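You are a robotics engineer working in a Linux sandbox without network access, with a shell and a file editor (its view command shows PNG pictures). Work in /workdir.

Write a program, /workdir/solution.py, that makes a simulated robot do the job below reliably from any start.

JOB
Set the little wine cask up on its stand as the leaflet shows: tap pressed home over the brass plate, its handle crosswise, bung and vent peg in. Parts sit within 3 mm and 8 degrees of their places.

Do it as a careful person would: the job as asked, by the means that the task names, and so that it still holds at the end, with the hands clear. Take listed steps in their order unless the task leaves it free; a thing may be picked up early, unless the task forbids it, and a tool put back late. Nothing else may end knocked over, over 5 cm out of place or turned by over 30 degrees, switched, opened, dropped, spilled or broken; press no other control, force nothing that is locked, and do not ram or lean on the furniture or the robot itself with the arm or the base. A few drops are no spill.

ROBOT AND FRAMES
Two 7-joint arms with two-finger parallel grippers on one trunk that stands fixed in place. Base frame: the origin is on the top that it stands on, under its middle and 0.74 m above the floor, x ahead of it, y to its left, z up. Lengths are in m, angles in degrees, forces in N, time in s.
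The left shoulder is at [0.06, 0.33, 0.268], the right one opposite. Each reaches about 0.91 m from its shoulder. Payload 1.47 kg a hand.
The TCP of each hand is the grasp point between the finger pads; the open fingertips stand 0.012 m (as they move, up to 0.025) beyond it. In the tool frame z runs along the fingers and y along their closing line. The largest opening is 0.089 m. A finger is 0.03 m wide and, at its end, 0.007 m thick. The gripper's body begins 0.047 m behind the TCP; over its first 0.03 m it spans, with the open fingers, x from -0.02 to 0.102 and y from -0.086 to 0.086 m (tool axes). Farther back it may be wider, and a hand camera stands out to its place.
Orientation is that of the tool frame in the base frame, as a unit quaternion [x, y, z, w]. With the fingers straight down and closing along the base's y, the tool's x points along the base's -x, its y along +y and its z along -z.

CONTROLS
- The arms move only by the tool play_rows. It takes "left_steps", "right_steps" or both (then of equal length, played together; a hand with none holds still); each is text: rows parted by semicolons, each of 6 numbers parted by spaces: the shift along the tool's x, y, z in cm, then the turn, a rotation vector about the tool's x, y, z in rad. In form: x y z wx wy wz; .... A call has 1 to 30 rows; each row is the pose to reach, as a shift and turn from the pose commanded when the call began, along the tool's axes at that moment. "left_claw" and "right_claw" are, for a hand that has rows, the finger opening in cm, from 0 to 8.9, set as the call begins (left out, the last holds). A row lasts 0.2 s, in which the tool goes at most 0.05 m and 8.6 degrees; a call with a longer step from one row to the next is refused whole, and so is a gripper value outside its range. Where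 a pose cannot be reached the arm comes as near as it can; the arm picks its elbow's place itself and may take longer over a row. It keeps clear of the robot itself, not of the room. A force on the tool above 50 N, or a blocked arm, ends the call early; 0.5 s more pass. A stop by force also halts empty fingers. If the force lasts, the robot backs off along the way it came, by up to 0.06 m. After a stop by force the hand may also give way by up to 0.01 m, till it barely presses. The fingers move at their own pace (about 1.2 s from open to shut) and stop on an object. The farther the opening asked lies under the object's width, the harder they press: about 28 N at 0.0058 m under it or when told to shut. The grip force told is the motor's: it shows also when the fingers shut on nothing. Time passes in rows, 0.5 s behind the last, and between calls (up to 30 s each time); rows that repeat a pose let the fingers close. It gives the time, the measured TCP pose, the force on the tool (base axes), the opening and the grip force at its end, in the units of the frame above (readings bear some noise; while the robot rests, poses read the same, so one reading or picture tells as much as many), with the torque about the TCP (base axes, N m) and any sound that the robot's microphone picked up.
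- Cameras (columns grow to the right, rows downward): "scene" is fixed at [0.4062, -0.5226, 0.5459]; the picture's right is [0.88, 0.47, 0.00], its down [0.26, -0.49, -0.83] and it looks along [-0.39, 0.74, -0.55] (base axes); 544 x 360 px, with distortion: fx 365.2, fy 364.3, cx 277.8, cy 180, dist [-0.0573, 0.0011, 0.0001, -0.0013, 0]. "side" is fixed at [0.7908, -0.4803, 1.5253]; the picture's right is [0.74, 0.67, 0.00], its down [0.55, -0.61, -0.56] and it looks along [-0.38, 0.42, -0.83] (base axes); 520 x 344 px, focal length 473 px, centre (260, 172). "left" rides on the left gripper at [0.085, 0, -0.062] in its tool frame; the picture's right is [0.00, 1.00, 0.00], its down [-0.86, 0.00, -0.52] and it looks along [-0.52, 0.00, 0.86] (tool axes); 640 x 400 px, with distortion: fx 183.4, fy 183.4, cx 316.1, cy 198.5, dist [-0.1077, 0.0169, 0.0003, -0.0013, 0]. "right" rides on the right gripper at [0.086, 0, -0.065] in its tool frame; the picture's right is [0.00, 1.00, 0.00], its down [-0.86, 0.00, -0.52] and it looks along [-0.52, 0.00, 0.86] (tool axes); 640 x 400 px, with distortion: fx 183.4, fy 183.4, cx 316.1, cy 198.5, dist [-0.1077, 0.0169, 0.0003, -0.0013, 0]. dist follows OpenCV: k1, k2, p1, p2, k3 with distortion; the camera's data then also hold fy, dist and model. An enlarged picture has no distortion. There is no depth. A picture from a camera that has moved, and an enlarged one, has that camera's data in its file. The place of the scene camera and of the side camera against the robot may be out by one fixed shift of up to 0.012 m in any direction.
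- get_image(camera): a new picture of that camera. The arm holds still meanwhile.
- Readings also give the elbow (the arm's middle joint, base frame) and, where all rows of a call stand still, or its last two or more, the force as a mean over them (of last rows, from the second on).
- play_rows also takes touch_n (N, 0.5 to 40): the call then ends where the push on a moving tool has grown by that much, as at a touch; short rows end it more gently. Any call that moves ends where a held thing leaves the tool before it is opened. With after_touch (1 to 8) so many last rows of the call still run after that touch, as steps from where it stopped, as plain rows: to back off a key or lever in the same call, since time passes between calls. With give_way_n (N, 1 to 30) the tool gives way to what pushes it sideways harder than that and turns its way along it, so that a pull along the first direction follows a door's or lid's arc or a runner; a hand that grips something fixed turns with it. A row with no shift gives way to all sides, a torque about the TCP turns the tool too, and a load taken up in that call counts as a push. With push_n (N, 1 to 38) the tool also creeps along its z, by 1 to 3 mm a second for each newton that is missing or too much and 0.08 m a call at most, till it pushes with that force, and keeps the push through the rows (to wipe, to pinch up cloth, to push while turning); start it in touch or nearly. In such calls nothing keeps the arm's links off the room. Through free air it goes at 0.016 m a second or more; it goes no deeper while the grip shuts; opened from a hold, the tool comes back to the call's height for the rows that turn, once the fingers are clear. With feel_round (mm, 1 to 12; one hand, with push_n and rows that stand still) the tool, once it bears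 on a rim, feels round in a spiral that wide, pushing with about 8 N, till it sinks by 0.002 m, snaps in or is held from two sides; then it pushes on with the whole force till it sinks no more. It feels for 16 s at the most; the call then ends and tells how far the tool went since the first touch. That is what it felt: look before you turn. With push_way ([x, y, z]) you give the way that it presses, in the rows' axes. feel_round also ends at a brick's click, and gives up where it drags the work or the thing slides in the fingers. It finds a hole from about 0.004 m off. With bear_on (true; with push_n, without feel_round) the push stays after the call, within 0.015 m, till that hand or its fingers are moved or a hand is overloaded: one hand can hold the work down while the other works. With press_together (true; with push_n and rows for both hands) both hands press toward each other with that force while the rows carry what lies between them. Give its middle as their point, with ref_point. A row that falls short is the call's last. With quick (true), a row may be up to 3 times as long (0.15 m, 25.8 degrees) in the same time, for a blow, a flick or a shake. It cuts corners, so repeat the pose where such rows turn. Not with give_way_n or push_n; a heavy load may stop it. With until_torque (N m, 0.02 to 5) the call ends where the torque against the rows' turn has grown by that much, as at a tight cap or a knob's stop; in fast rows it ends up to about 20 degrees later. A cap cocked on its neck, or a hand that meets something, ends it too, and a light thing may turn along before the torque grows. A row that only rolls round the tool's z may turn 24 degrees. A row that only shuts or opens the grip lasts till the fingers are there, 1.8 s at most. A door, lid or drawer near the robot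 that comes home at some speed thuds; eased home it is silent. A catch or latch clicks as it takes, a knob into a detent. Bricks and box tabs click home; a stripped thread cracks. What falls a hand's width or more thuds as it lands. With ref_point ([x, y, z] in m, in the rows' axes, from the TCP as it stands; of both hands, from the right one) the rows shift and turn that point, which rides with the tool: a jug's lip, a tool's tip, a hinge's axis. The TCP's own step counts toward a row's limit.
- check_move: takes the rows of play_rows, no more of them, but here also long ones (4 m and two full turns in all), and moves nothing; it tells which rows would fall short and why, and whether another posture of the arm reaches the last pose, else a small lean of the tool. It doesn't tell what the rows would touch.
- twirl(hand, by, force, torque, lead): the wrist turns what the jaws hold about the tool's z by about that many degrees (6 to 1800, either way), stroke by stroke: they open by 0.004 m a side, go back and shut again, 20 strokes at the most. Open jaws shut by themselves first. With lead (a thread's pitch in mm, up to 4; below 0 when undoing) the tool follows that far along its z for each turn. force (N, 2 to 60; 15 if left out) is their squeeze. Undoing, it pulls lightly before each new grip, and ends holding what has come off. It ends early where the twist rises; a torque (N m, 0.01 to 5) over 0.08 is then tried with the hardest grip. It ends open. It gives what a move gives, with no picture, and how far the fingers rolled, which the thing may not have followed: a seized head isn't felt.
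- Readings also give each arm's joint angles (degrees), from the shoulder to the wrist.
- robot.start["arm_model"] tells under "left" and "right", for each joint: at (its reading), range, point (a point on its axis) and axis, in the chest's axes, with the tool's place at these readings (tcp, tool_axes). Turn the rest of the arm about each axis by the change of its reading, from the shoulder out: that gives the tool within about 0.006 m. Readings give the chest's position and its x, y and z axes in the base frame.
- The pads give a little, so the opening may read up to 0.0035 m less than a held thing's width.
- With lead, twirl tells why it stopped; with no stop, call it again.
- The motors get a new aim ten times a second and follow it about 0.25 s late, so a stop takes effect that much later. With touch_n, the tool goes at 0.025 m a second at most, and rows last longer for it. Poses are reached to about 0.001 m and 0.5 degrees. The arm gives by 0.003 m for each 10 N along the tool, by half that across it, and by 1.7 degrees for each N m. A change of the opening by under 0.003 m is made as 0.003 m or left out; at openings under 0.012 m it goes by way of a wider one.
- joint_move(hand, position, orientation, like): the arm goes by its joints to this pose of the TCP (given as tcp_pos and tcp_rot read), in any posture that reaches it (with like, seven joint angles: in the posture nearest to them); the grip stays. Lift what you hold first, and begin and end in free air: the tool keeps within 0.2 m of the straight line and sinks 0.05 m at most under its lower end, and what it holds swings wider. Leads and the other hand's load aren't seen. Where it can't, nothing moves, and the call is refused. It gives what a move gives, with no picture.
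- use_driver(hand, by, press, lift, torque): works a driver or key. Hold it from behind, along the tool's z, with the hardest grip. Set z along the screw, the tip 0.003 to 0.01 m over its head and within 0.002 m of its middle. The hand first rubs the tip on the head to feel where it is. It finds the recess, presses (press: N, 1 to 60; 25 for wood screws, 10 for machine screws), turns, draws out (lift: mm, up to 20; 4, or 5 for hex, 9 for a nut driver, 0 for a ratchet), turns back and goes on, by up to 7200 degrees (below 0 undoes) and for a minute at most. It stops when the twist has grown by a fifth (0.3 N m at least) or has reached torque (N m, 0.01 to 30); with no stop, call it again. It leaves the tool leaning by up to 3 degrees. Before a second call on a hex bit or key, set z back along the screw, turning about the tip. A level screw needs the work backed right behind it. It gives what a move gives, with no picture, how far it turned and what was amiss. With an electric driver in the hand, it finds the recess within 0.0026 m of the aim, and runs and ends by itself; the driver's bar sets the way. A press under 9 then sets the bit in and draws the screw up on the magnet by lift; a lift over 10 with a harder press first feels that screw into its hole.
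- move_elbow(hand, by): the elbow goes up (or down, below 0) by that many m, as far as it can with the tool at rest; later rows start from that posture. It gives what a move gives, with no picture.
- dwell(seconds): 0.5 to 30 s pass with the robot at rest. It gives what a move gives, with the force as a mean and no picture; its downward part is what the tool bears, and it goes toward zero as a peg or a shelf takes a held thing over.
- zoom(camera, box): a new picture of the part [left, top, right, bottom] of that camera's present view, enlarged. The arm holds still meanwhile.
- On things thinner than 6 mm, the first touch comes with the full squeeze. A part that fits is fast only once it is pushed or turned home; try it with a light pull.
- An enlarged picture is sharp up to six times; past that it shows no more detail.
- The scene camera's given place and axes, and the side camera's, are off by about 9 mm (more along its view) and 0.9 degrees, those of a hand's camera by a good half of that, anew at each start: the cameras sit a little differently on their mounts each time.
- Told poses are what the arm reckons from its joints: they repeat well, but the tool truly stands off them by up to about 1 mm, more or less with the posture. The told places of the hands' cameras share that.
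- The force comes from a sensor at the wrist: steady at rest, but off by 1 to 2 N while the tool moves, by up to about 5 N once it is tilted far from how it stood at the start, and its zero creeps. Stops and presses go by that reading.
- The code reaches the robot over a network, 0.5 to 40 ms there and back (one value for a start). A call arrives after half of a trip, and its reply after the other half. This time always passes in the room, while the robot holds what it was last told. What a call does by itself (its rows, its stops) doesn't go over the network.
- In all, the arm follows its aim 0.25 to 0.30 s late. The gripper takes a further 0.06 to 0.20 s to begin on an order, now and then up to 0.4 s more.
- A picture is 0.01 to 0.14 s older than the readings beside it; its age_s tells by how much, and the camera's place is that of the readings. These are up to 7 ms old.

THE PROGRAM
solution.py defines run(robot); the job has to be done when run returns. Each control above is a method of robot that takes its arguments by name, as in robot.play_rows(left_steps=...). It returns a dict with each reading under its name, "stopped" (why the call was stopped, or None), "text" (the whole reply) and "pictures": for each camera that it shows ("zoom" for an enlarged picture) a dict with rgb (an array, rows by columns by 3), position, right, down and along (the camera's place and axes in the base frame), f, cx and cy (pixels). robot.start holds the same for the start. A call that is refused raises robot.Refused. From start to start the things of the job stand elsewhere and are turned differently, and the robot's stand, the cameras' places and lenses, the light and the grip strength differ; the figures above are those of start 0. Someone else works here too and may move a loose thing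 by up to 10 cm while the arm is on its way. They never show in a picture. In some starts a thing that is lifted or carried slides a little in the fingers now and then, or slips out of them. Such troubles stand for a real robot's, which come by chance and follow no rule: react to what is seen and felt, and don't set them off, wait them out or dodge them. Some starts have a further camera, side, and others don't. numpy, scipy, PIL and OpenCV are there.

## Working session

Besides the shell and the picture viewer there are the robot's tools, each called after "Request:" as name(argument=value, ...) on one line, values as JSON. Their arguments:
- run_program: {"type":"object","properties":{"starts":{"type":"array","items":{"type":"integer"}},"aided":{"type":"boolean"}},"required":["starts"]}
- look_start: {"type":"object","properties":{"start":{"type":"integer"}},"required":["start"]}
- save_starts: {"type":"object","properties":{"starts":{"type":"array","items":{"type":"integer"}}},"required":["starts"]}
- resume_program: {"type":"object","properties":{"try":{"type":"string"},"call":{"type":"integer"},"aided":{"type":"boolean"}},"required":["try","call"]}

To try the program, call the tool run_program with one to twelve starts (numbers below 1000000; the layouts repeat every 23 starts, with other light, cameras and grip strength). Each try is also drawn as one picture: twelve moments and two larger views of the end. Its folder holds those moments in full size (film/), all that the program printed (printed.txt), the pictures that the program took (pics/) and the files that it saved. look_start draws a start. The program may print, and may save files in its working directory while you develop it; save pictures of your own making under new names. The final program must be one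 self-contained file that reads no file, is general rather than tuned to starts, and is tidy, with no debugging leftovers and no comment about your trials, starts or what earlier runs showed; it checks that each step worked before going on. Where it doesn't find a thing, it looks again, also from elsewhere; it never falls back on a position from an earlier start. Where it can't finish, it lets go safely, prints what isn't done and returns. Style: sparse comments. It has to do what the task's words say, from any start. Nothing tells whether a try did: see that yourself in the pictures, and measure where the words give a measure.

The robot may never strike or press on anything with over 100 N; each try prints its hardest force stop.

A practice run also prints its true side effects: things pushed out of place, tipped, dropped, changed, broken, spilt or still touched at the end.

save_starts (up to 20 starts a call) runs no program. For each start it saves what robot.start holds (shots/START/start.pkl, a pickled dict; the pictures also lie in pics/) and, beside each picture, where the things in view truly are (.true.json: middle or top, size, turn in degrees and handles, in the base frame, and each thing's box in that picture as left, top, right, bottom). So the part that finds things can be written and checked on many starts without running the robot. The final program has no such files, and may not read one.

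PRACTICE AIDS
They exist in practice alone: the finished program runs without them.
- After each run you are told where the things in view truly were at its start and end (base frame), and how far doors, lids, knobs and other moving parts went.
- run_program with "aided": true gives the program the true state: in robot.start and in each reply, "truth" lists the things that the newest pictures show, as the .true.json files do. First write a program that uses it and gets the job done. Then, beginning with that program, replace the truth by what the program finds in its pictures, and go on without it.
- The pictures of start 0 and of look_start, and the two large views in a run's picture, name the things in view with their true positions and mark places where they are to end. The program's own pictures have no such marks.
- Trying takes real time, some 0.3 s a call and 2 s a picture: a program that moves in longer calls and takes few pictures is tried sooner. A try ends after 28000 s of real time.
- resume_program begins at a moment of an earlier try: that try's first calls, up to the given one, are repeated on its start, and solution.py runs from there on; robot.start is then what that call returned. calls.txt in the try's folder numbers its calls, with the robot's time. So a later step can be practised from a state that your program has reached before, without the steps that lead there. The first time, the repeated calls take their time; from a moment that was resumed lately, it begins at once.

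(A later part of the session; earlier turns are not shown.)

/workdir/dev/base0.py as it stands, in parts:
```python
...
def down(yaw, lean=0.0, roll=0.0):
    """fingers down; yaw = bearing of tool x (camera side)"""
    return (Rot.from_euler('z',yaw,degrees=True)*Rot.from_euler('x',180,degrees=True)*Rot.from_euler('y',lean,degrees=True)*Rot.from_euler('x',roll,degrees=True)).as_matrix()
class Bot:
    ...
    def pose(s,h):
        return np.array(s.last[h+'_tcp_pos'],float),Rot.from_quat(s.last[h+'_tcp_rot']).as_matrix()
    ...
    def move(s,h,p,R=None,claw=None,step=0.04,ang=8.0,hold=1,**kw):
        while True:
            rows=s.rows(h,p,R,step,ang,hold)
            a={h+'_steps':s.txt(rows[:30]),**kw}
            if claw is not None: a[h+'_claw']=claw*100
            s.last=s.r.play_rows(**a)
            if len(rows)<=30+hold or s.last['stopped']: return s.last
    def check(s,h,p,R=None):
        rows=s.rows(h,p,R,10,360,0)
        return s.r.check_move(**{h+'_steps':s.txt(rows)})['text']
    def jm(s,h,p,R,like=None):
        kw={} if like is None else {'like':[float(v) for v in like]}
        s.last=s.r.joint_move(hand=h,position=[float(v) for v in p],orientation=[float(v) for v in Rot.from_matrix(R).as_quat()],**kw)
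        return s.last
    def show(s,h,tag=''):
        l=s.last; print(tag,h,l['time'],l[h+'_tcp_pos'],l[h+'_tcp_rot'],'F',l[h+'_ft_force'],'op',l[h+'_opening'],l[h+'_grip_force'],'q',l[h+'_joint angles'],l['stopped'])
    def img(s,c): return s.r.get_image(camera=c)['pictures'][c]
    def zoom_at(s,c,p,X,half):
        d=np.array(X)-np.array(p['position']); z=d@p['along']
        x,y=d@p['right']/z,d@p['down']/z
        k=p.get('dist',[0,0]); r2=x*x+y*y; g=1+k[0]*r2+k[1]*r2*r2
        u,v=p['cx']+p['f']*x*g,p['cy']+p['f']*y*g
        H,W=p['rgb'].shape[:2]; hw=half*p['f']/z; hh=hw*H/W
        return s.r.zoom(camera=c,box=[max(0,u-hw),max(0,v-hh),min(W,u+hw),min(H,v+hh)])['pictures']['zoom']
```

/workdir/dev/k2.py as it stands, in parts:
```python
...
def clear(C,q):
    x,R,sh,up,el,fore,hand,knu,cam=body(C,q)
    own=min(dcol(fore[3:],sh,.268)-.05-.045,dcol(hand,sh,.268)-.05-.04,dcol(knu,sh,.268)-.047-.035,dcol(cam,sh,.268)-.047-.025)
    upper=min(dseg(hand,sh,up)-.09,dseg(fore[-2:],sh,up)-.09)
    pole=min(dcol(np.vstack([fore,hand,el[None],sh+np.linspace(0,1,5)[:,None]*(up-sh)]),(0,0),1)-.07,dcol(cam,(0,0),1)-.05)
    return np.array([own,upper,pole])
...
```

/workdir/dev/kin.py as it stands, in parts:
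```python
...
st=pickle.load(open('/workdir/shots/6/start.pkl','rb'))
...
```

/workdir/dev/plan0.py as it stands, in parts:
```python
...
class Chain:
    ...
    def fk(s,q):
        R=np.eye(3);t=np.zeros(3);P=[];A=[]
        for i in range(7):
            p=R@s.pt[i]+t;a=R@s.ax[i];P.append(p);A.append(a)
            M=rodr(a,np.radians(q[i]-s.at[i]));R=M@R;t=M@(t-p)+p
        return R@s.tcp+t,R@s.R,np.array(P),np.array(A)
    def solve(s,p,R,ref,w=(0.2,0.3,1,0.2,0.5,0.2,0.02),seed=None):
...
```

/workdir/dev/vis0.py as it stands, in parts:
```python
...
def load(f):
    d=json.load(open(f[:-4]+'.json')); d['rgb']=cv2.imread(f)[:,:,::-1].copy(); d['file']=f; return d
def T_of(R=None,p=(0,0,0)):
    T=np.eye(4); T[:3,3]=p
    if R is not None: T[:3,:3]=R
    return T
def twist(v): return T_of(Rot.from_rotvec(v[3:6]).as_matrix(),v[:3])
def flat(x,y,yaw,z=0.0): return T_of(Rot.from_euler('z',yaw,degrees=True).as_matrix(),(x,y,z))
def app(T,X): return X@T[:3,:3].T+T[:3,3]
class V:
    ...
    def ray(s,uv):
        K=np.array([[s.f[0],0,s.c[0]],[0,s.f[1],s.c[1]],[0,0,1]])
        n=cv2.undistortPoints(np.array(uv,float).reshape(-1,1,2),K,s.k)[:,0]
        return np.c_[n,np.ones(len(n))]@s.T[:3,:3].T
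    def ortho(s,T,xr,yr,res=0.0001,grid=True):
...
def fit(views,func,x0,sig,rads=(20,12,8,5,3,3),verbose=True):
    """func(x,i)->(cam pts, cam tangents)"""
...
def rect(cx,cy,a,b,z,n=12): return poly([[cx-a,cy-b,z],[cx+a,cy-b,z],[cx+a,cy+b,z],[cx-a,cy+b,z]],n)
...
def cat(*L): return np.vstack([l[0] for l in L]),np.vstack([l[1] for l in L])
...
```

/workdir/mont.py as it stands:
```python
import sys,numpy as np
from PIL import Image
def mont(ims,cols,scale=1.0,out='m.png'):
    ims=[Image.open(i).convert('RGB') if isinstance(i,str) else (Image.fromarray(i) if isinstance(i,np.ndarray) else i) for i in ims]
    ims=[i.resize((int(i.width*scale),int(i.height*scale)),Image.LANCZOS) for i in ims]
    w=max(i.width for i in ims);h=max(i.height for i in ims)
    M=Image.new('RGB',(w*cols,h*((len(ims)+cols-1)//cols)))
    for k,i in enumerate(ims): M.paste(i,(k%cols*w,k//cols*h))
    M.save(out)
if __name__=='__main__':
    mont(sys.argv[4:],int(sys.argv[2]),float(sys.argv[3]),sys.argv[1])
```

```bash
cd /workdir; cat > dev/k4.py <<'E'
from k2 import *
exec(open('plan0.py').read())
import json
L=Chain(st['arm_model']['left'],np.array(st['chest position']));Rr=Chain(st['arm_model']['right'],np.array(st['chest position']))
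ref=[0,-10,-20,160,155,-35,-80]
q0=np.array(st['left_joint angles'])
for p in ((.27,.52,.25),):
  q1,e=L.solve(np.array(p),down(90),ref); print(q1.round())
  for t in np.linspace(0,1,9):
    q=q0+(q1-q0)*t; x,R,P,A=L.fk(q); print(q.round(),x,R[:,2],P[3],clear(L,q))
for s in range(23):
    t=[t for t in json.load(open(f'../shots/{s}/pics/000_scene.true.json'))['things']+json.load(open(f'../shots/{s}/pics/000_left.true.json'))['things'] if 'base' in t['name']][0]
    a=np.radians(t['yaw']);u=np.array([np.cos(a),np.sin(a)]);n=np.array([-u[1],u[0]]);d=np.array([.06,.33])-t['centre'][:2]-.075*u
    print(s,t['centre'][:2],t['yaw'],round(d@u,3),round(d@n,3))
E
cd dev; time python3 k4.py
```

```text
[  34.  -20.  -61.  122.  161.  -69. -109.]
[-88. -14.  -1. 127.  -0.  68.  91.] [0.068 0.73  0.261] [-0.001 -0.    -1.   ] [0.059 0.308 0.565] [0.25  0.244 0.193]
[-73. -15.  -8. 126.  20.  51.  66.] [0.183 0.791 0.313] [ 0.346  0.276 -0.897] [0.045 0.307 0.565] [0.251 0.245 0.19 ]
[-57. -16. -16. 126.  40.  34.  41.] [0.256 0.829 0.383] [ 0.577  0.484 -0.658] [0.031 0.311 0.564] [0.252 0.246 0.193]
[-42. -17. -23. 125.  60.  17.  16.] [0.283 0.85  0.434] [ 0.634  0.645 -0.427] [0.019 0.32  0.563] [0.254 0.247 0.204]
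[-27. -17. -31. 124.  80.  -0.  -9.] [0.28  0.856 0.439] [ 0.552  0.765 -0.331] [0.009 0.334 0.561] [0.255 0.248 0.221]
[-12. -18. -38. 124. 101. -18. -34.] [0.272 0.833 0.395] [ 0.413  0.806 -0.424] [0.003 0.351 0.56 ] [0.256 0.249 0.243]
[  3. -19. -46. 123. 121. -35. -59.] [0.271 0.768 0.325] [ 0.279  0.702 -0.655] [0.003 0.371 0.558] [0.257 0.242 0.263]
[ 19. -19. -53. 123. 141. -52. -84.] [0.275 0.657 0.265] [ 0.155  0.418 -0.895] [0.01  0.391 0.555] [0.259 0.224 0.265]
[  34.  -20.  -61.  122.  161.  -69. -109.] [0.27 0.52 0.25] [ 0.  0. -1.] [0.022 0.41  0.552] [0.183 0.198 0.265]
0 [0.208, 0.118] 80.0 0.108 0.183
1 [0.199, 0.127] 115.0 0.168 0.04
2 [0.239, 0.109] 117.0 0.203 0.059
3 [0.241, 0.168] 62.0 -0.017 0.236
4 [0.174, 0.126] 83.0 0.114 0.138
5 [0.228, 0.136] 78.0 0.08 0.205
6 [0.22, 0.105] 94.0 0.161 0.144
7 [0.222, 0.122] 77.0 0.091 0.205
8 [0.184, 0.103] 110.0 0.181 0.039
9 [0.267, 0.157] 85.0 0.079 0.221
10 [0.262, 0.165] 76.0 0.036 0.236
11 [0.161, 0.104] 84.0 0.139 0.124
12 [0.244, 0.121] 72.0 0.067 0.24
13 [0.225, 0.113] 75.0 0.092 0.216
14 [0.168, 0.109] 78.0 0.119 0.152
15 [0.212, 0.127] 88.0 0.123 0.159
16 [0.205, 0.171] 84.0 0.068 0.161
17 [0.253, 0.151] 75.0 0.048 0.233
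18 [0.257, 0.161] 107.0 0.144 0.139
19 [0.204, 0.174] 92.0 0.086 0.138
20 [0.204, 0.129] 79.0 0.095 0.18
21 [0.213, 0.175] 103.0 0.11 0.114
22 [0.254, 0.187] 92.0 0.075 0.189
real	0m0.808s
user	0m0.843s
sys	0m0.092s
```

```bash
cd /workdir; cat > dev/e1.py <<'E'
def run(robot):
    b=Bot(robot)
    ch={h:Chain(robot.start['arm_model'][h],np.array(robot.start['chest position'])) for h in('left','right')}
    ref={'left':[0,-10,-20,160,155,-35,-80],'right':[35,0,20,130,0,55,0]}
    def go(h,p,R):
        q,e=ch[h].solve(np.array(p),R,ref[h])
        try: r=b.jm(h,p,R,q)
        except robot.Refused as x: print('REFUSED',p,q.round(),x); return False
        print('want',q.round(),round(e,2)); b.show(h); return True
    def shots(h,targets):
        im=b.img(h)
        for T,half in targets:
            try: b.zoom_at(h,im,T,half)
            except robot.Refused as x: print('zoom refused')
    go('right',[0.3,-0.3,0.25],down(0))
    go('left',[.27,.52,.25],down(90)); print(b.last['text'][:1500])
    B=([.208,.118,.02],.15)
    TP=[.175,.35,.03];HD=[.175,.42,.028];BG=[.175,.475,.025];PG=[.175,.525,.028]
    go('left',[.25,.3,.2],down(60)); shots('left',[B])
    for yaw in (90,20,-50,150):
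        go('left',[.25,.13,.17],down(yaw)); shots('left',[B])
    go('left',[.25,.3,.2],down(90))
    go('left',[.2,.22,.15],down(50,-15));
    go('left',[.2,.22,.10],down(45,-15)); shots('left',[([.01,.22,.05],.07),([.01,.15,.07],.11)])
    go('left',[.2,.33,.10],down(90)); shots('left',[(TP,.045),(HD,.04),(BG,.04),(PG,.04)])
    go('left',[.175,.365,.08],down(90,-15)); shots('left',[(TP,.045),(HD,.04)])
    b.move('left',[.175,.365,.075],claw=0.035); b.show('left')
    print(b.check('left',[.175,.37,.04]))
    print(b.check('left',[.175,.37,.04],down(90,-5)))
    print(b.check('left',[.175,.37,.04],down(90,-25)))
    b.move('left',[.175,.365,.1],claw=0.089)
    go('left',[.21,.38,.08],down(0,-25)); shots('left',[(TP,.045),(HD,.04)])
    go('left',[.21,.5,.08],down(0,-25)); shots('left',[(BG,.04),(PG,.04)])
    go('left',[.175,.46,.08],down(90,-15)); shots('left',[(HD,.04),(BG,.04)])
    go('left',[.175,.53,.08],down(90,-15)); shots('left',[(PG,.04),(BG,.04)])
    go('left',[.175,.46,.08],down(90,0)); shots('left',[(PG,.04),(BG,.04)])
    go('left',[.3,.6,.25],down(90))
    go('right',[0.25,0.1,0.22],down(0)); shots('right',[B])
    go('right',[0.25,0.1,0.22],down(90)); shots('right',[B])
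    go('right',[0.25,0.1,0.22],down(170)); shots('right',[B])
    go('right',[0.2,0.1,0.22],down(0)); shots('right',[B])
    go('right',[0.01,0.15,0.2],down(0)); shots('right',[([.01,.15,.1],.1),([.01,.15,.12],.05)])
    print(b.check('right',[.01,.15,.135]))
    go('right',[0.15,0.15,0.2],down(0))
E
cat dev/base0.py dev/plan0.py dev/e1.py > solution.py
```

```text
(no output)
```

Request:
run_program(starts=[0])

```text
start 0: the program ran to its end; ended at 59 s after 77 calls; force stops 0; side effects: none; picture: runs/007_start0/film.png
truly, at the start (base frame, m): cask stand base middle [0.208, 0.118, 0.01], turned 80.0 degrees; cask saddle middle [0.16, -0.12, 0.034], turned 90.0 degrees; cask saddle middle [0.09, -0.12, 0.034], turned 90.0 degrees; notched rail middle [0.278, -0.101, 0.01], turned 78.0 degrees; little wine cask middle [0.01, 0.15, 0.07], turned 180.0 degrees; tap handle middle [0.175, 0.42, 0.02], turned -180.0 degrees; wooden bung middle [0.175, 0.475, 0.018], turned 90.0 degrees; vent peg middle [0.175, 0.525, 0.019], turned 90.0 degrees; brass tap middle [0.175, 0.345, 0.022], turned -180.0 degrees
truly, at the end (base frame, m): cask stand base middle [0.208, 0.118, 0.01], turned 80.0 degrees; cask saddle middle [0.16, -0.12, 0.034], turned 90.0 degrees; cask saddle middle [0.09, -0.12, 0.034], turned 90.0 degrees; notched rail middle [0.278, -0.101, 0.01], turned 78.0 degrees; little wine cask middle [0.01, 0.15, 0.07], turned 180.0 degrees; tap handle middle [0.175, 0.42, 0.02], turned -180.0 degrees; wooden bung middle [0.175, 0.475, 0.018], turned 90.0 degrees; vent peg middle [0.175, 0.525, 0.019], turned 90.0 degrees; brass tap middle [0.175, 0.345, 0.022], turned -180.0 degrees; leaflet middle [-0.2, 0.161, 0.133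], turned 82.0 degrees
d meet the robot's body; short by 0.068 m and 31.0 degrees; no clear posture reaches the last pose from here; it does with the tool turned by [0.0, 14.0, -6.0] degrees about the base axes)
want [ -66.   21.   63.  144.  157.  -55. -162.] 0.01
 left 33.4 [0.21, 0.3799, 0.0796] [0.976, 0.002, -0.217, 0.0] F [0.6, 0.2, 0.1] op 0.0883 0.0 q [-66.4, 21.5, 63.9, 144.3, 156.3, -54.8, -160.9] None
want [ -91.   39.   72.  138.  133.  -68. -162.] 0.01
 left 35.6 [0.2104, 0.4994, 0.0796] [0.976, 0.0, -0.218, 0.002] F [0.4, 0.1, 0.0] op 0.0883 0.1 q [-90.9, 38.9, 71.6, 137.6, 133.3, -68.4, -162.0] None
want [ 42. -52. -79. 154. 135. -59. -87.] 0.0
 left 40.6 [0.1751, 0.4604, 0.0799] [0.702, 0.7, -0.091, 0.091] F [0.1, 0.4, 0.1] op 0.0883 0.1 q [42.1, -52.1, -79.4, 153.9, 134.3, -58.8, -86.3] None
want [ 45. -55. -89. 141. 131. -65. -96.] 0.09
 left 42.1 [0.1754, 0.5305, 0.0798] [0.701, 0.701, -0.092, 0.093] F [0.0, 0.2, 0.1] op 0.0883 0.0 q [44.9, -56.6, -88.3, 141.4, 130.0, -65.8, -95.3] None
want [   1.  -17.  -41.  158.  161.  -36. -113.] 0.0
 left 43.9 [0.1747, 0.4603, 0.08] [0.708, 0.706, -0.001, -0.001] F [0.2, -0.1, 0.2] op 0.0883 0.1 q [4.2, -17.7, -42.9, 158.4, 159.6, -36.5, -110.8] None
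want [ 67. -42. -82. 108. 138. -82. -95.] 0.0
 left 46.2 [0.3, 0.6001, 0.2501] [0.708, 0.706, -0.001, -0.001] F [-0.4, 0.1, 0.5] op 0.0883 0.0 q [67.5, -43.7, -81.1, 108.6, 136.5, -82.6, -93.3] None
want [ 46.   1.  20. 118.  -0.  62.  66.] 0.0
 right 48.5 [0.2497, 0.1, 0.2198] [1.0, 0.002, -0.001, 0.002] F [0.3, -0.2, 0.0] op 0.0887 0.1 q [43.8, 0.8, 22.5, 117.4, -0.3, 62.1, 66.3] None
want [ 46.   1.  20. 118.  -0.  62. -24.] 0.0
 right 51.1 [0.2503, 0.1003, 0.2196] [0.707, 0.707, 0.001, 0.001] F [0.2, 0.2, 0.0] op 0.0887 0.1 q [42.5, 0.8, 23.7, 117.6, -0.5, 61.7, -23.5] None
want [  46.    1.   20.  118.   -0.   62. -104.] 0.0
 right 53.5 [0.2496, 0.0995, 0.2203] [0.085, 0.996, 0.002, -0.001] F [0.1, 0.1, 0.1] op 0.0887 0.1 q [41.5, 0.4, 24.7, 117.8, -0.1, 61.6, -104.0] None
want [ 51.  -3.  21. 121.   1.  61.  71.] 0.0
 right 57.8 [0.2003, 0.1002, 0.2197] [1.0, -0.001, 0.0, 0.002] F [0.1, 0.0, -0.1] op 0.0887 0.1 q [41.4, -3.0, 30.1, 121.2, 1.6, 61.5, 70.8] None
REFUSED [0.01, 0.15, 0.2] [-25. -97.  59. 110.  86. 122.  46.] it found no way there; nothing moved
every row is in reach
want [ 52.   6.  29. 116.  -3.  59.  82.] 0.0
 right 59.3 [0.1491, 0.1506, 0.1998] [1.0, -0.001, 0.0, 0.003] F [0.0, 0.7, -0.3] op 0.0887 0.0 q [46.1, 6.5, 34.6, 115.2, -4.3, 59.8, 82.8] None
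```

```bash
cd /workdir; grep -v -E "^(left_|right_|chest|time)" runs/007_start0/printed.txt | head -30 | cut -c1-260;  ls runs/007_start0/pics/*.png | xargs -n1 basename | tr '\n' ' '; python3 -c "
from mont import *
import glob
fs=sorted(glob.glob('runs/007_start0/pics/*zoom.png'))
mont([fs[i] for i in (5,6,7,8,11,12,13,14,15,16,17,19)],4,0.66)"
```

```text
want [-11. -50.  14. 152.  11.  78.  -5.] 0.0
 right 3.5 [0.2997, -0.2998, 0.2494] [1.0, 0.002, -0.001, -0.001] F [0.1, 0.1, 0.4] op 0.0887 0.0 q [-12.3, -50.4, 14.5, 151.8, 11.5, 78.1, -5.5] None
want [  34.  -20.  -61.  122.  161.  -69. -109.] 0.0
 left 9.3 [0.27, 0.5201, 0.2502] [0.708, 0.707, -0.002, -0.001] F [-0.1, 0.0, 0.0] op 0.0887 0.0 q [35.9, -21.1, -61.9, 122.3, 160.1, -69.4, -107.2] None
want [ 59. -30. -34. 145. 161. -62. -82.] 0.0
 left 10.7 [0.2498, 0.2998, 0.1997] [0.866, 0.501, 0.001, -0.002] F [-0.1, 0.3, 0.1] op 0.0887 0.0 q [59.5, -30.4, -34.2, 145.2, 161.0, -62.1, -81.6] None
want [128. -16. -70. 132. 161. -55. -21.] 0.01
 left 12.8 [0.2503, 0.1299, 0.1698] [0.707, 0.707, 0.001, 0.0] F [0.0, 0.3, 0.2] op 0.0887 0.0 q [127.2, -15.4, -70.4, 132.1, 162.0, -54.7, -21.8] None
want [128. -16. -70. 132. 161. -55. -91.] 0.01
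 left 15.1 [0.2502, 0.1301, 0.1694] [0.985, 0.172, 0.001, 0.0] F [-0.1, 0.0, 0.1] op 0.0887 0.0 q [129.1, -17.3, -71.1, 132.4, 159.9, -55.1, -89.5] None
want [ 128.  -16.  -70.  132.  161.  -55. -161.] 0.01
 left 17.2 [0.2501, 0.1303, 0.17] [0.906, -0.424, 0.0, 0.0] F [0.2, -0.1, 0.1] op 0.0887 0.1 q [131.8, -20.5, -71.7, 132.8, 156.4, -56.2, -155.3] None
want [128. -16. -70. 132. 161. -55.  39.] 0.01
 left 21.8 [0.2504, 0.1303, 0.17] [0.26, 0.966, 0.001, 0.001] F [0.2, 0.3, 0.3] op 0.0887 0.0 q [125.5, -14.6, -69.3, 132.1, 163.0, -54.4, 36.8] None
want [ 59. -30. -34. 145. 161. -62. -52.] 0.0
 left 24.4 [0.2501, 0.3002, 0.1998] [0.708, 0.707, 0.001, -0.001] F [0.0, 0.2, 0.2] op 0.0887 0.0 q [59.1, -30.2, -34.1, 145.2, 161.2, -62.0, -52.3] None
want [ 93. -38. -54. 152. 161. -53. -74.] 0.0
 left 25.9 [0.2, 0.22, 0.1495] [0.899, 0.418, -0.117, 0.052] F [0.3, 0.3, 0.0] op 0.0887 0.2 q [93.4, -38.4, -54.0, 151.6, 160.6, -53.6, -72.8] None
want [ 99. -31. -66. 154. 161. -43. -84.] 0.0
 left 26.9 [0.1995, 0.2199, 0.0997] [0.916, 0.379, -0.121, 0.05] F [0.2, 0.4, -0.1] op 0.0887 0.1 q [100.7, -32.3, -66.6, 154.2, 159.0, -43.8, -81.1] None
REFUSED [0.2, 0.33, 0.1] [ 41. -28. -28. 164. 161. -43. -61.] it found no way there; nothing moved
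zoom refused
zoom refused
zoom refused
REFUSED [0.175, 0.365, 0.08] [ 31. -31. -59. 164. 161. -41. -97.] it found no way there; nothing moved
zoom refused
 left 28.7 [0.1896, 0.2818, 0.0889] [0.915, 0.381, -0.122, 0.05] F [0.2, 0.3, 0.0] op 0.0347 0.1 q [85.6, -40.1, -66.0, 160.3, 150.4, -48.0, -85.6] None
every row is in reach
left hand would fall short: row 1 (row 1: the arm would meet the robot's body; short by 0.075 m and 34.0 degrees; no clear posture reaches the last pose from here; it does with the tool turned by [0.0, 15.0, -1.0] degrees about the base axes)
left hand would fall short: row 1 (row 1: the arm would meet the robot's body; short by 0.068 m and 31.0 degrees; no clear posture reaches the last pose from here; it does with the tool turned by [0.0, 14.0, -6.0] degrees about the base axes)
000_left.png 000_right.png 000_scene.png 000_side.png 005_left.png 006_zoom.png 008_left.png 009_zoom.png 012_left.png 013_zoom.png 015_left.png 016_zoom.png 019_left.png 020_zoom.png 025_left.png 026_zoom.png 027_zoom.png 029_left.png 030_zoom.png 032_left.png 033_zoom.png 041_left.png 042_zoom.png 043_zoom.png 045_left.png 046_zoom.png 047_zoom.png 050_left.png 051_zoom.png 052_zoom.png 054_left.png 055_zoom.png 056_zoom.png 058_left.png 059_zoom.png 060_zoom.png 064_right.png 065_zoom.png 067_right.png 068_zoom.png 071_right.png 072_zoom.png 074_right.png 075_zoom.png 077_right.png 078_zoom.png 079_zoom.png 
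```

View /workdir/m.png

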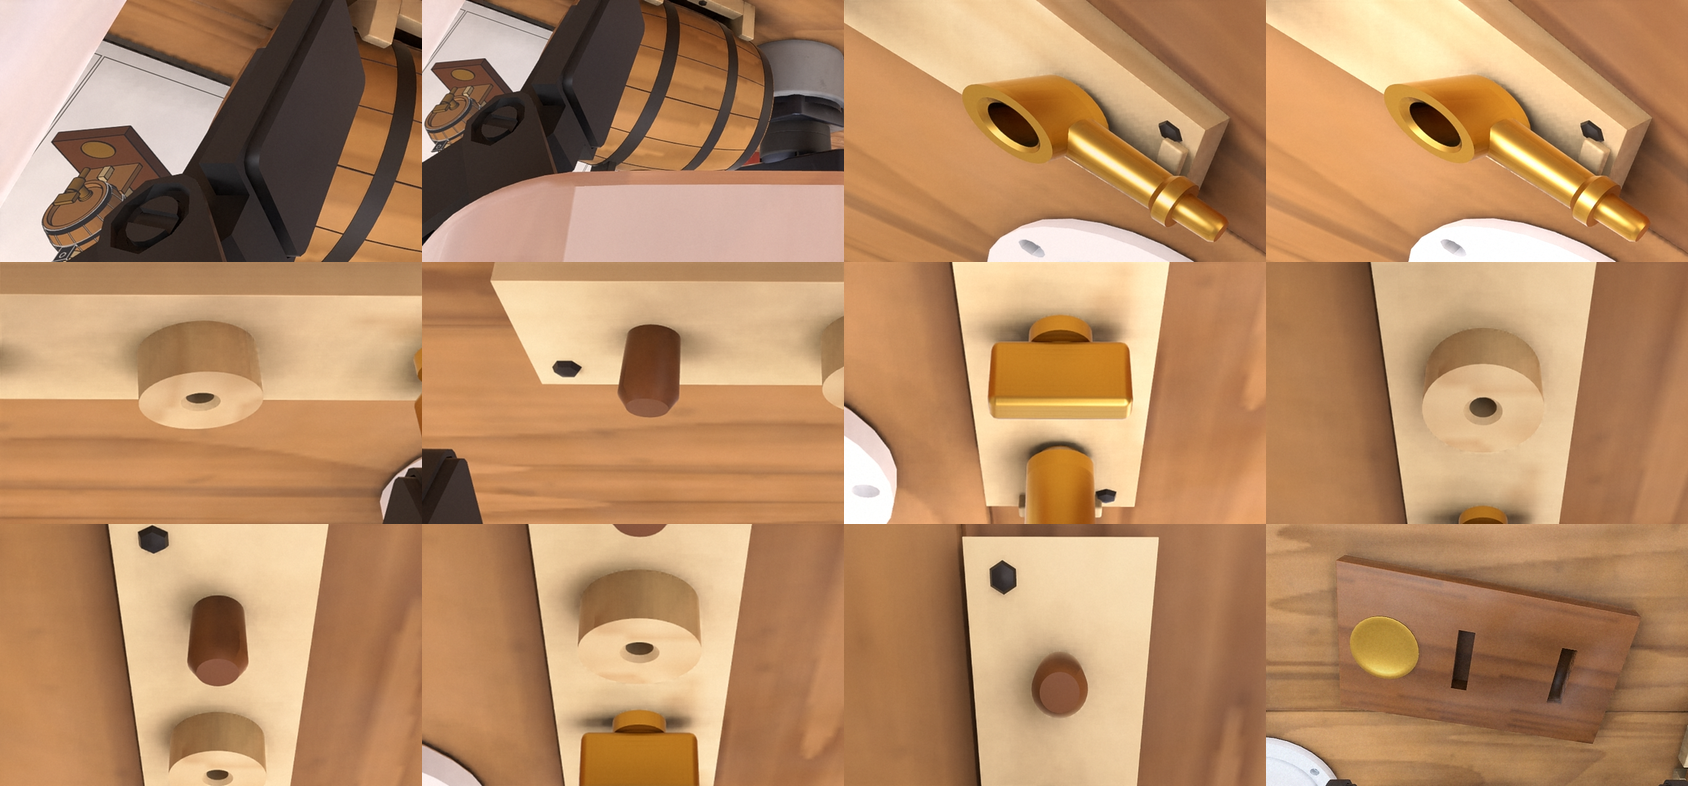

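```bash
cd /workdir; cat > dev/e1.py <<'E'
import re
def run(robot):
    b=Bot(robot)
    ch={h:Chain(robot.start['arm_model'][h],np.array(robot.start['chest position'])) for h in('left','right')}
    ref={'left':[0,-10,-20,160,155,-35,-80],'right':[35,0,20,130,0,55,0]}
    def go(h,p,R,rf=None):
        q,e=ch[h].solve(np.array(p),R,rf or ref[h])
        try: r=b.jm(h,p,R,q)
        except robot.Refused as x: print('REFUSED',p,q.round(),x); return False
        return True
    def probe(p):
        t=b.check('left',p); m=re.search(r'row 1: (.*?); short by ([0-9.]+) m and ([0-9.]+)',t)
        return (m.group(1)[-12:],round(p[0]+float(m.group(2)),3),m.group(3)) if m else 'ok'
    go('right',[0.35,-0.2,0.25],down(0))
    go('left',[.27,.52,.25],down(90))
    for claw in (0.089,0.03):
        b.move('left',b.pose('left')[0],claw=claw,hold=6)
        for yaw,lean in ([(90,0),(90,-15),(70,-15)] if claw>0.05 else [(90,0),(90,-10),(90,-20),(80,-15),(70,0),(70,-15),(60,0),(60,-15),(45,0),(0,0),(-90,30),(-90,45),(-90,60)]):
            out=[]
            for y in (0.373,0.425):
                if not go('left',[.27,y,.1],down(yaw,lean),[0,-10,-20,160,155,-35,100] if yaw<-45 else None): continue
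                b.move('left',[.27,y,.055])
                out.append((b.last['left_joint angles'],probe([.12,y,.055])))
                b.move('left',[.27,y,.13])
            print(claw,yaw,lean,out)
E
cat dev/base0.py dev/plan0.py dev/e1.py > solution.py
```

```text
(no output)
```

Request:
run_program(starts=[0])

```text
start 0: the program ran to its end; ended at 137 s after 132 calls; force stops 0; side effects: none; picture: runs/008_start0/film.png
truly, at the start (base frame, m): cask stand base middle [0.208, 0.118, 0.01], turned 80.0 degrees; cask saddle middle [0.16, -0.12, 0.034], turned 90.0 degrees; cask saddle middle [0.09, -0.12, 0.034], turned 90.0 degrees; notched rail middle [0.278, -0.101, 0.01], turned 78.0 degrees; little wine cask middle [0.01, 0.15, 0.07], turned 180.0 degrees; tap handle middle [0.175, 0.42, 0.02], turned -180.0 degrees; wooden bung middle [0.175, 0.475, 0.018], turned 90.0 degrees; vent peg middle [0.175, 0.525, 0.019], turned 90.0 degrees; brass tap middle [0.175, 0.345, 0.022], turned -180.0 degrees
truly, at the end (base frame, m): cask stand base middle [0.208, 0.118, 0.01], turned 80.0 degrees; cask saddle middle [0.16, -0.12, 0.034], turned 90.0 degrees; cask saddle middle [0.09, -0.12, 0.034], turned 90.0 degrees; notched rail middle [0.278, -0.101, 0.01], turned 78.0 degrees; little wine cask middle [0.01, 0.15, 0.07], turned 180.0 degrees; tap handle middle [0.175, 0.42, 0.02], turned -180.0 degrees; wooden bung middle [0.175, 0.475, 0.018], turned 90.0 degrees; vent peg middle [0.175, 0.525, 0.019], turned 90.0 degrees; brass tap middle [0.175, 0.345, 0.022], turned -180.0 degrees
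's body", 0.139, '0.0'))]
0.089 90 -15 [([77.0, -48.9, -84.7, 152.1, 130.8, -47.4, -55.8], ("robot's body", 0.193, '0.0')), ([72.0, -55.3, -88.5, 147.1, 127.1, -54.6, -63.8], 'ok')]
0.089 70 -15 [([84.2, -54.6, -87.8, 149.0, 127.9, -55.1, -70.4], ("robot's body", 0.184, '0.0')), ([78.5, -53.4, -92.4, 143.5, 129.5, -57.2, -84.0], 'ok')]
0.03 90 0 [([81.9, -5.7, -89.4, 150.4, 168.9, -30.2, -88.1], ("robot's body", 0.19, '0.0')), ([80.6, -13.3, -95.9, 148.3, 155.2, -32.9, -84.2], ("robot's body", 0.138, '0.0'))]
0.03 90 -10 [([79.3, -25.5, -89.8, 149.8, 152.4, -35.5, -76.9], ("robot's body", 0.184, '0.0')), ([73.6, -48.5, -87.2, 149.3, 126.8, -51.2, -60.3], 'ok')]
0.03 90 -20 [([75.6, -58.7, -86.2, 150.6, 128.2, -52.5, -57.0], ("robot's body", 0.174, '0.0')), ([71.2, -57.4, -91.3, 143.8, 130.9, -55.1, -71.1], 'ok')]
0.03 80 -15 [([80.6, -52.7, -86.1, 150.8, 128.6, -51.8, -62.2], ("robot's body", 0.165, '0.0')), ([75.6, -50.0, -92.1, 144.5, 131.9, -52.8, -77.8], 'ok')]
0.03 70 0 [([82.0, -6.0, -88.7, 150.3, 168.0, -30.5, -106.6], ("robot's body", 0.171, '0.0')), ([79.6, -13.5, -94.9, 148.6, 154.7, -32.7, -103.9], ("robot's body", 0.148, '0.0'))]
0.03 70 -15 [([84.2, -55.0, -87.6, 149.0, 127.7, -55.6, -69.9], ("robot's body", 0.166, '0.0')), ([78.6, -53.2, -92.4, 143.5, 129.7, -57.2, -83.9], 'ok')]
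0.03 60 0 [([81.6, -4.8, -89.2, 150.2, 170.3, -30.3, -119.3], ("robot's body", 0.175, '0.0')), ([80.7, -13.5, -96.3, 148.4, 155.0, -32.7, -114.4], ("robot's body", 0.148, '0.0'))]
0.03 60 -15 [([87.5, -57.4, -88.7, 147.8, 126.1, -59.3, -76.9], ("robot's body", 0.165, '0.0')), ([81.6, -54.2, -93.3, 142.6, 128.7, -59.8, -91.3], 'ok')]
0.03 45 0 [([84.7, -6.5, -91.0, 150.3, 167.0, -30.6, -130.1], ("robot's body", 0.183, '0.0')), ([80.0, -13.6, -95.3, 148.6, 154.6, -32.9, -128.6], ("robot's body", 0.145, '0.0'))]
0.03 0 0 [([83.8, -15.7, -84.0, 152.2, 150.4, -33.3, -154.3], ("robot's body", 0.185, '0.0')), ([76.8, -26.4, -85.9, 151.6, 135.8, -39.4, -151.5], ("robot's body", 0.136, '0.0'))]
0.03 -90 30 [([73.3, -61.0, -93.6, 144.6, 137.3, -51.8, 106.1], ("robot's body", 0.168, '0.0')), ([70.5, -63.9, -96.7, 137.2, 136.8, -58.6, 97.8], ("robot's body", 0.131, '0.0'))]
0.03 -90 45 [([69.4, -85.6, -95.2, 138.3, 132.4, -65.9, 105.4], ("robot's body", 0.168, '0.0')), ([67.1, -91.7, -93.7, 130.7, 130.1, -76.2, 101.8], 'ok')]
0.03 -90 60 [([68.2, -95.1, -101.4, 129.0, 139.0, -71.3, 94.3], ("robot's body", 0.169, '0.0')), ([68.4, -93.6, -102.0, 119.9, 141.9, -77.7, 87.2], 'ok')]
```

```bash
cd /workdir; cat runs/008_start0/printed.txt | cut -c1-260
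```

```text
0.089 90 0 [([81.3, -5.5, -88.9, 150.5, 169.1, -30.1, -88.2], ("robot's body", 0.211, '0.0')), ([80.1, -12.9, -95.8, 148.3, 155.9, -32.8, -85.4], ("robot's body", 0.139, '0.0'))]
0.089 90 -15 [([77.0, -48.9, -84.7, 152.1, 130.8, -47.4, -55.8], ("robot's body", 0.193, '0.0')), ([72.0, -55.3, -88.5, 147.1, 127.1, -54.6, -63.8], 'ok')]
0.089 70 -15 [([84.2, -54.6, -87.8, 149.0, 127.9, -55.1, -70.4], ("robot's body", 0.184, '0.0')), ([78.5, -53.4, -92.4, 143.5, 129.5, -57.2, -84.0], 'ok')]
0.03 90 0 [([81.9, -5.7, -89.4, 150.4, 168.9, -30.2, -88.1], ("robot's body", 0.19, '0.0')), ([80.6, -13.3, -95.9, 148.3, 155.2, -32.9, -84.2], ("robot's body", 0.138, '0.0'))]
0.03 90 -10 [([79.3, -25.5, -89.8, 149.8, 152.4, -35.5, -76.9], ("robot's body", 0.184, '0.0')), ([73.6, -48.5, -87.2, 149.3, 126.8, -51.2, -60.3], 'ok')]
0.03 90 -20 [([75.6, -58.7, -86.2, 150.6, 128.2, -52.5, -57.0], ("robot's body", 0.174, '0.0')), ([71.2, -57.4, -91.3, 143.8, 130.9, -55.1, -71.1], 'ok')]
0.03 80 -15 [([80.6, -52.7, -86.1, 150.8, 128.6, -51.8, -62.2], ("robot's body", 0.165, '0.0')), ([75.6, -50.0, -92.1, 144.5, 131.9, -52.8, -77.8], 'ok')]
0.03 70 0 [([82.0, -6.0, -88.7, 150.3, 168.0, -30.5, -106.6], ("robot's body", 0.171, '0.0')), ([79.6, -13.5, -94.9, 148.6, 154.7, -32.7, -103.9], ("robot's body", 0.148, '0.0'))]
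0.03 70 -15 [([84.2, -55.0, -87.6, 149.0, 127.7, -55.6, -69.9], ("robot's body", 0.166, '0.0')), ([78.6, -53.2, -92.4, 143.5, 129.7, -57.2, -83.9], 'ok')]
0.03 60 0 [([81.6, -4.8, -89.2, 150.2, 170.3, -30.3, -119.3], ("robot's body", 0.175, '0.0')), ([80.7, -13.5, -96.3, 148.4, 155.0, -32.7, -114.4], ("robot's body", 0.148, '0.0'))]
0.03 60 -15 [([87.5, -57.4, -88.7, 147.8, 126.1, -59.3, -76.9], ("robot's body", 0.165, '0.0')), ([81.6, -54.2, -93.3, 142.6, 128.7, -59.8, -91.3], 'ok')]
0.03 45 0 [([84.7, -6.5, -91.0, 150.3, 167.0, -30.6, -130.1], ("robot's body", 0.183, '0.0')), ([80.0, -13.6, -95.3, 148.6, 154.6, -32.9, -128.6], ("robot's body", 0.145, '0.0'))]
0.03 0 0 [([83.8, -15.7, -84.0, 152.2, 150.4, -33.3, -154.3], ("robot's body", 0.185, '0.0')), ([76.8, -26.4, -85.9, 151.6, 135.8, -39.4, -151.5], ("robot's body", 0.136, '0.0'))]
0.03 -90 30 [([73.3, -61.0, -93.6, 144.6, 137.3, -51.8, 106.1], ("robot's body", 0.168, '0.0')), ([70.5, -63.9, -96.7, 137.2, 136.8, -58.6, 97.8], ("robot's body", 0.131, '0.0'))]
0.03 -90 45 [([69.4, -85.6, -95.2, 138.3, 132.4, -65.9, 105.4], ("robot's body", 0.168, '0.0')), ([67.1, -91.7, -93.7, 130.7, 130.1, -76.2, 101.8], 'ok')]
0.03 -90 60 [([68.2, -95.1, -101.4, 129.0, 139.0, -71.3, 94.3], ("robot's body", 0.169, '0.0')), ([68.4, -93.6, -102.0, 119.9, 141.9, -77.7, 87.2], 'ok')]
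```

```bash
cd /workdir
cat > dev/g4.py <<'E'
import sys; sys.path.insert(0,'/workdir')
from vis0 import *; from mont import mont
d='/workdir/runs/007_start0/pics/'
def model(): return cat(rect(-.065,0,.00635,.0254,.02,14),rect(.015,0,.00635,.0254,.02,14),rect(0,0,.11,.06,.02,25))
X,D=model()
for h,fs in (('left',['005_left','008_left','012_left','015_left','019_left','006_zoom','009_zoom','013_zoom','016_zoom','020_zoom']),('right',['064_right','067_right','071_right','074_right','065_zoom','068_zoom','072_zoom','075_zoom'])):
    views=[V(load(d+f+'.png')) for f in fs]
    def func(x,i):
        T=np.linalg.inv(views[i].told@twist(x[:6]))@flat(*x[6:9])
        return app(T,X),D@T[:3,:3].T
    x=fit(views,func,[0]*6+[.208,.118,80],[.005]*3+[.01]*3+[.002,.002,1],rads=(40,30,24,20,12,8,5,3,3))
    print(h,x); np.save('he007'+h,x)
he=np.load('he007left.npy')[:6]
def face(x,y,yaw,off):
    R=Rot.from_euler('z',yaw,degrees=True).as_matrix(); u=R[:,0]; w=np.array([0,0,1.]); n=np.cross(u,w)
    return T_of(np.c_[u,w,n],np.array([x,y,0])+n*off)
o=lambda f,T,xr,yr,r=0.0001:V(load(d+f+'_zoom.png'),he).ortho(T,xr,yr,r)
mont([o('042',face(.175,.345,90,0),(-.035,.035),(0.005,.05)),o('043',face(.175,.42,90,0),(-.035,.035),(0.005,.05)),o('046',face(.175,.475,90,0),(-.035,.035),(0.005,.05)),o('047',face(.175,.525,90,0),(-.035,.035),(0.005,.05)),o('051',face(.175,.42,180,0.004),(-.035,.035),(0.005,.05)),o('059',flat(.175,.525,90,.018),(-.035,.035),(-.0225,.0225))],2,1,'/workdir/m.png')
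E
cd dev; python3 g4.py
```

```text
n 2076 med 0.24 inl 0.86
left [-0.0002  0.0006 -0.0164 -0.0002 -0.0036 -0.002   0.2077  0.1182 79.4036]
n 1661 med 0.26 inl 0.87
right [-0.0008 -0.0013 -0.0121  0.0055 -0.0026  0.0033  0.2066  0.1183 79.2856]
```

View /workdir/m.png

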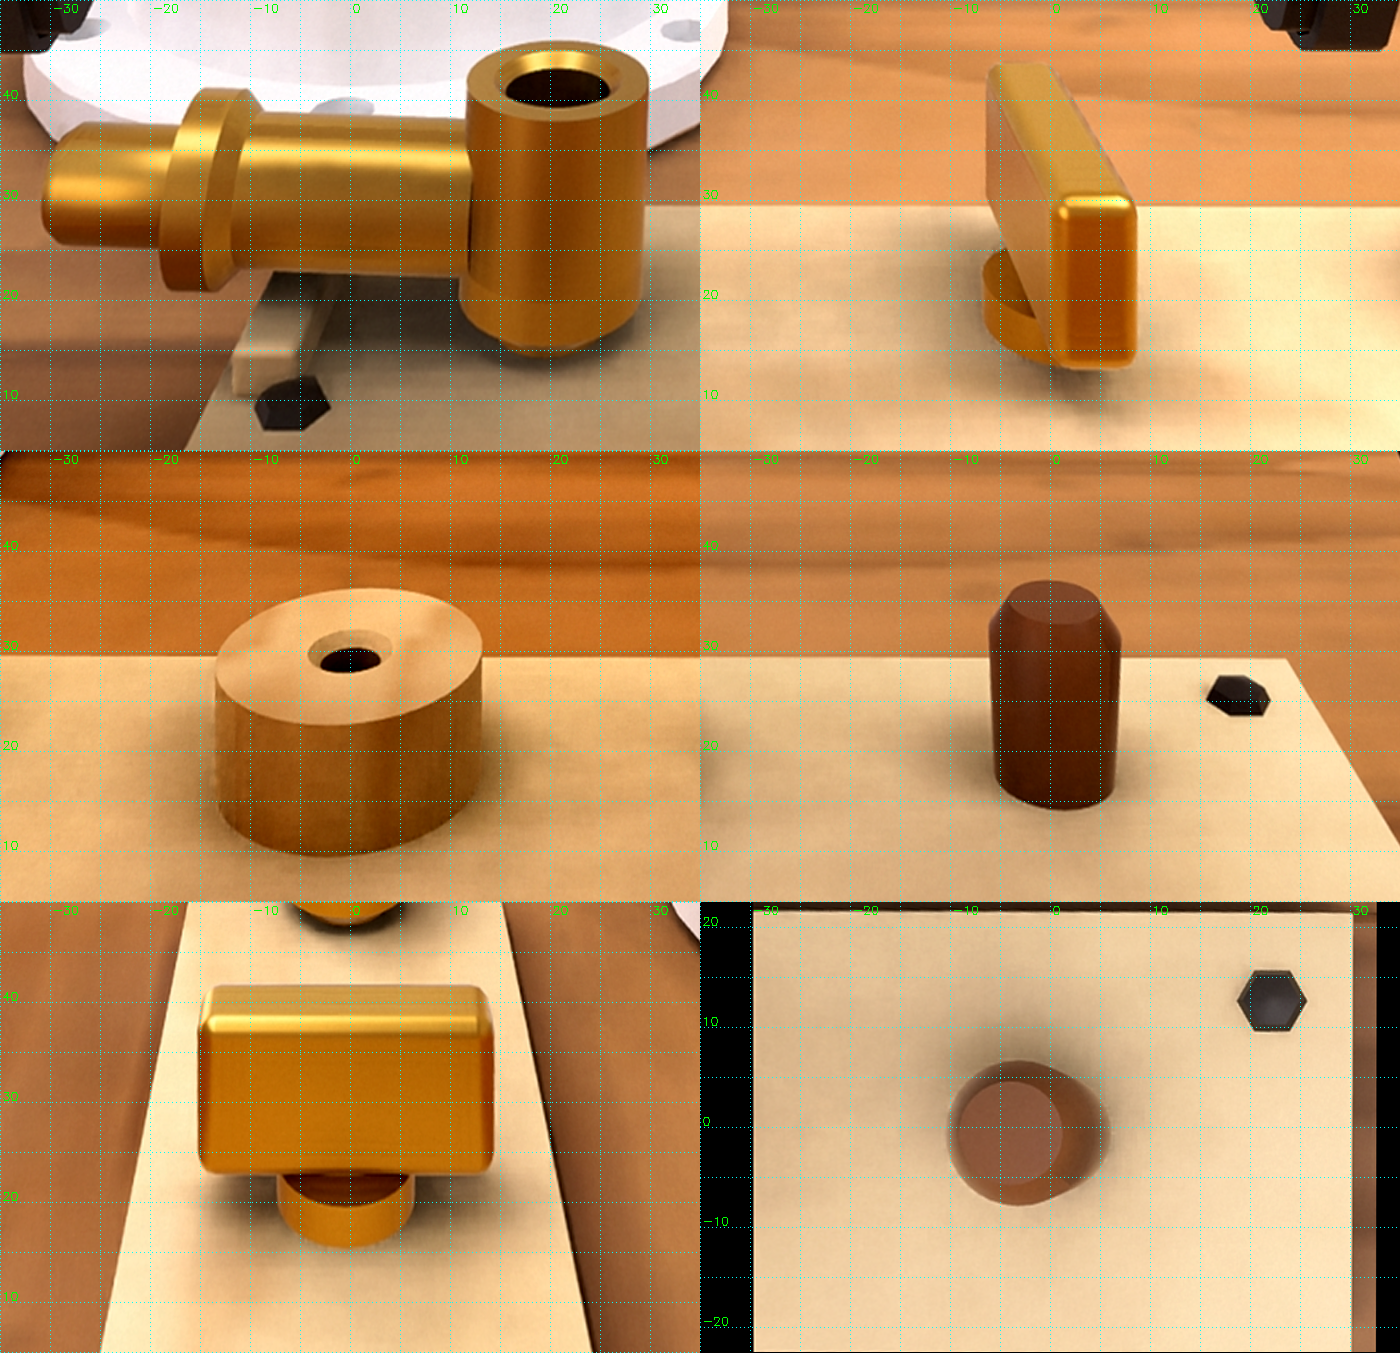

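```bash
cd /workdir
cat > dev/g5.py <<'E'
import sys; sys.path.insert(0,'/workdir')
from vis0 import *; from mont import mont
d='/workdir/runs/007_start0/pics/'
he=np.load('he007right.npy')[:6]
a=V(load(d+'074_right.png'),he).ortho(flat(0,0,0,0),(-.3,.4),(-.25,.45),0.001,grid=50)
d6='/workdir/runs/006_start6/pics/';h6=np.load('he006.npy')[:6]
b=V(load(d6+'003_zoom.png'),h6).ortho(flat(.175,-.12,90,.016),(-.06,.06),(-.06,.06),0.0004,grid=10)
c=V(load(d6+'004_zoom.png'),h6).ortho(flat(.175,-.12,90,.016),(-.06,.06),(-.06,.06),0.0004,grid=10)
e=V(load(d6+'024_zoom.png'),h6).ortho(flat(.175,-.12,90,.016),(-.06,.06),(-.06,.06),0.0004,grid=10)
f=V(load(d6+'025_zoom.png'),h6).ortho(flat(.175,-.12,90,.016),(-.06,.06),(-.06,.06),0.0004,grid=10)
g=np.vstack([np.hstack([b,c]),np.hstack([e,f])])
mont([a,g],2,1.1,'/workdir/m.png')
E
cd dev; python3 g5.py
```

```text
(no output)
```

View /workdir/m.png

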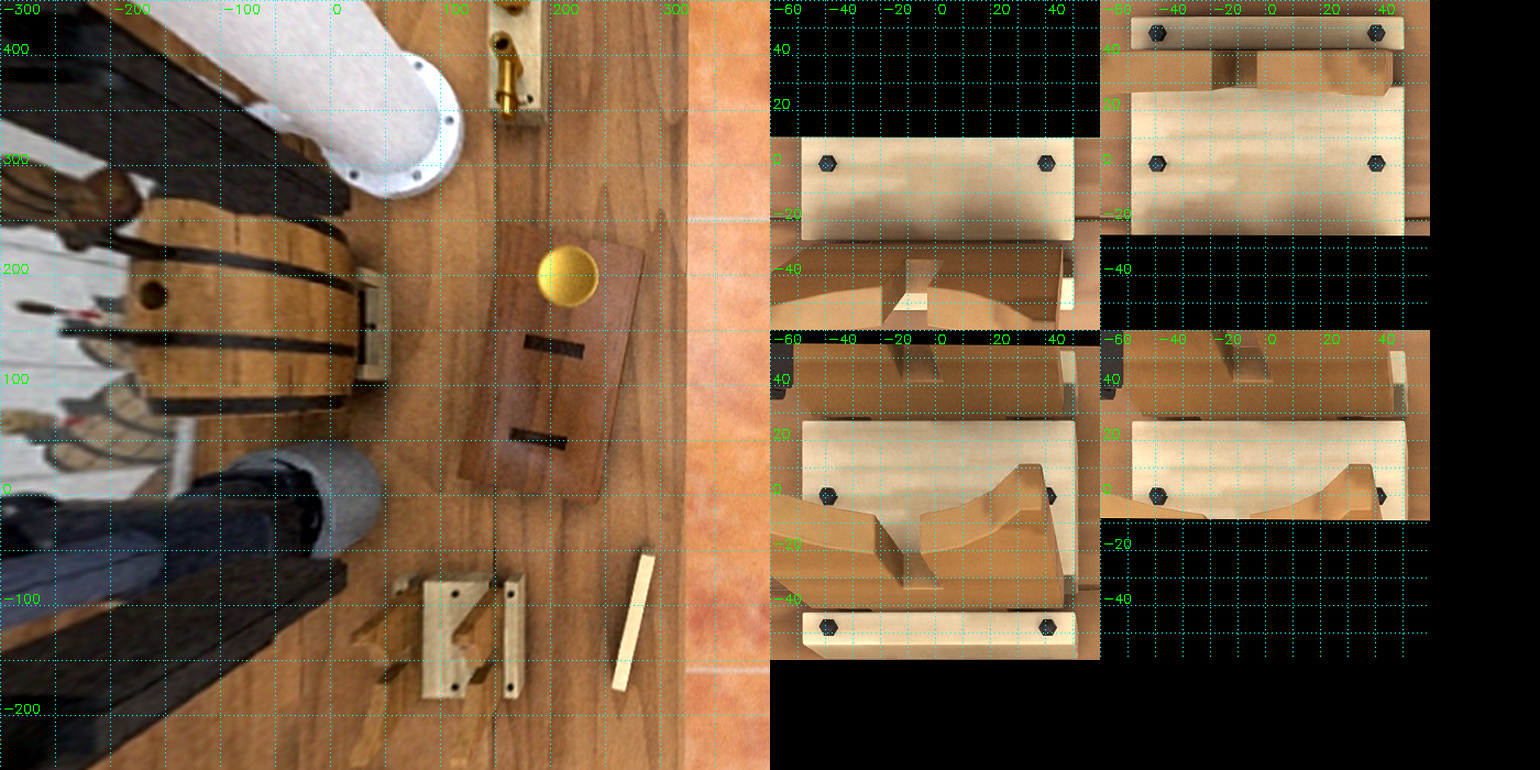

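```bash
cd /workdir/dev; cat > g6.py <<'E'
from vis0 import *
picks={0:[(172,5),(220,170)],2:[(105,3),(151,183)],6:[(104,3),(129,163)],7:[(92,3),(142,190)],4:[(105,3),(128,175)],1:[(152,75),(186,178)]}
for k in (0,1):
    A=[];b=[]
    for s,p in picks.items():
        v=V(load(f'../shots/{s}/pics/000_scene.png')); r=v.ray([p[k]])[0]; c=v.T[:3,3]
        n=np.array([-r[1],r[0]]);n/=np.linalg.norm(n);A.append(n);b.append(n@c[:2])
    x=np.linalg.lstsq(np.array(A),np.array(b),rcond=None)[0]; print(x,np.array(A)@x-b, c[2]+r[2]*np.linalg.norm(x-c[:2])/np.linalg.norm(r[:2]))
E
python3 g6.py
```

```text
[-0.0458 -0.0207] [-0.0124  0.0144 -0.001  -0.0021  0.007  -0.0057] 0.383997967350542
[ 0.0077 -0.0181] [-0.004   0.0015 -0.0071  0.0083 -0.0017  0.0031] 0.12901309452384102
```

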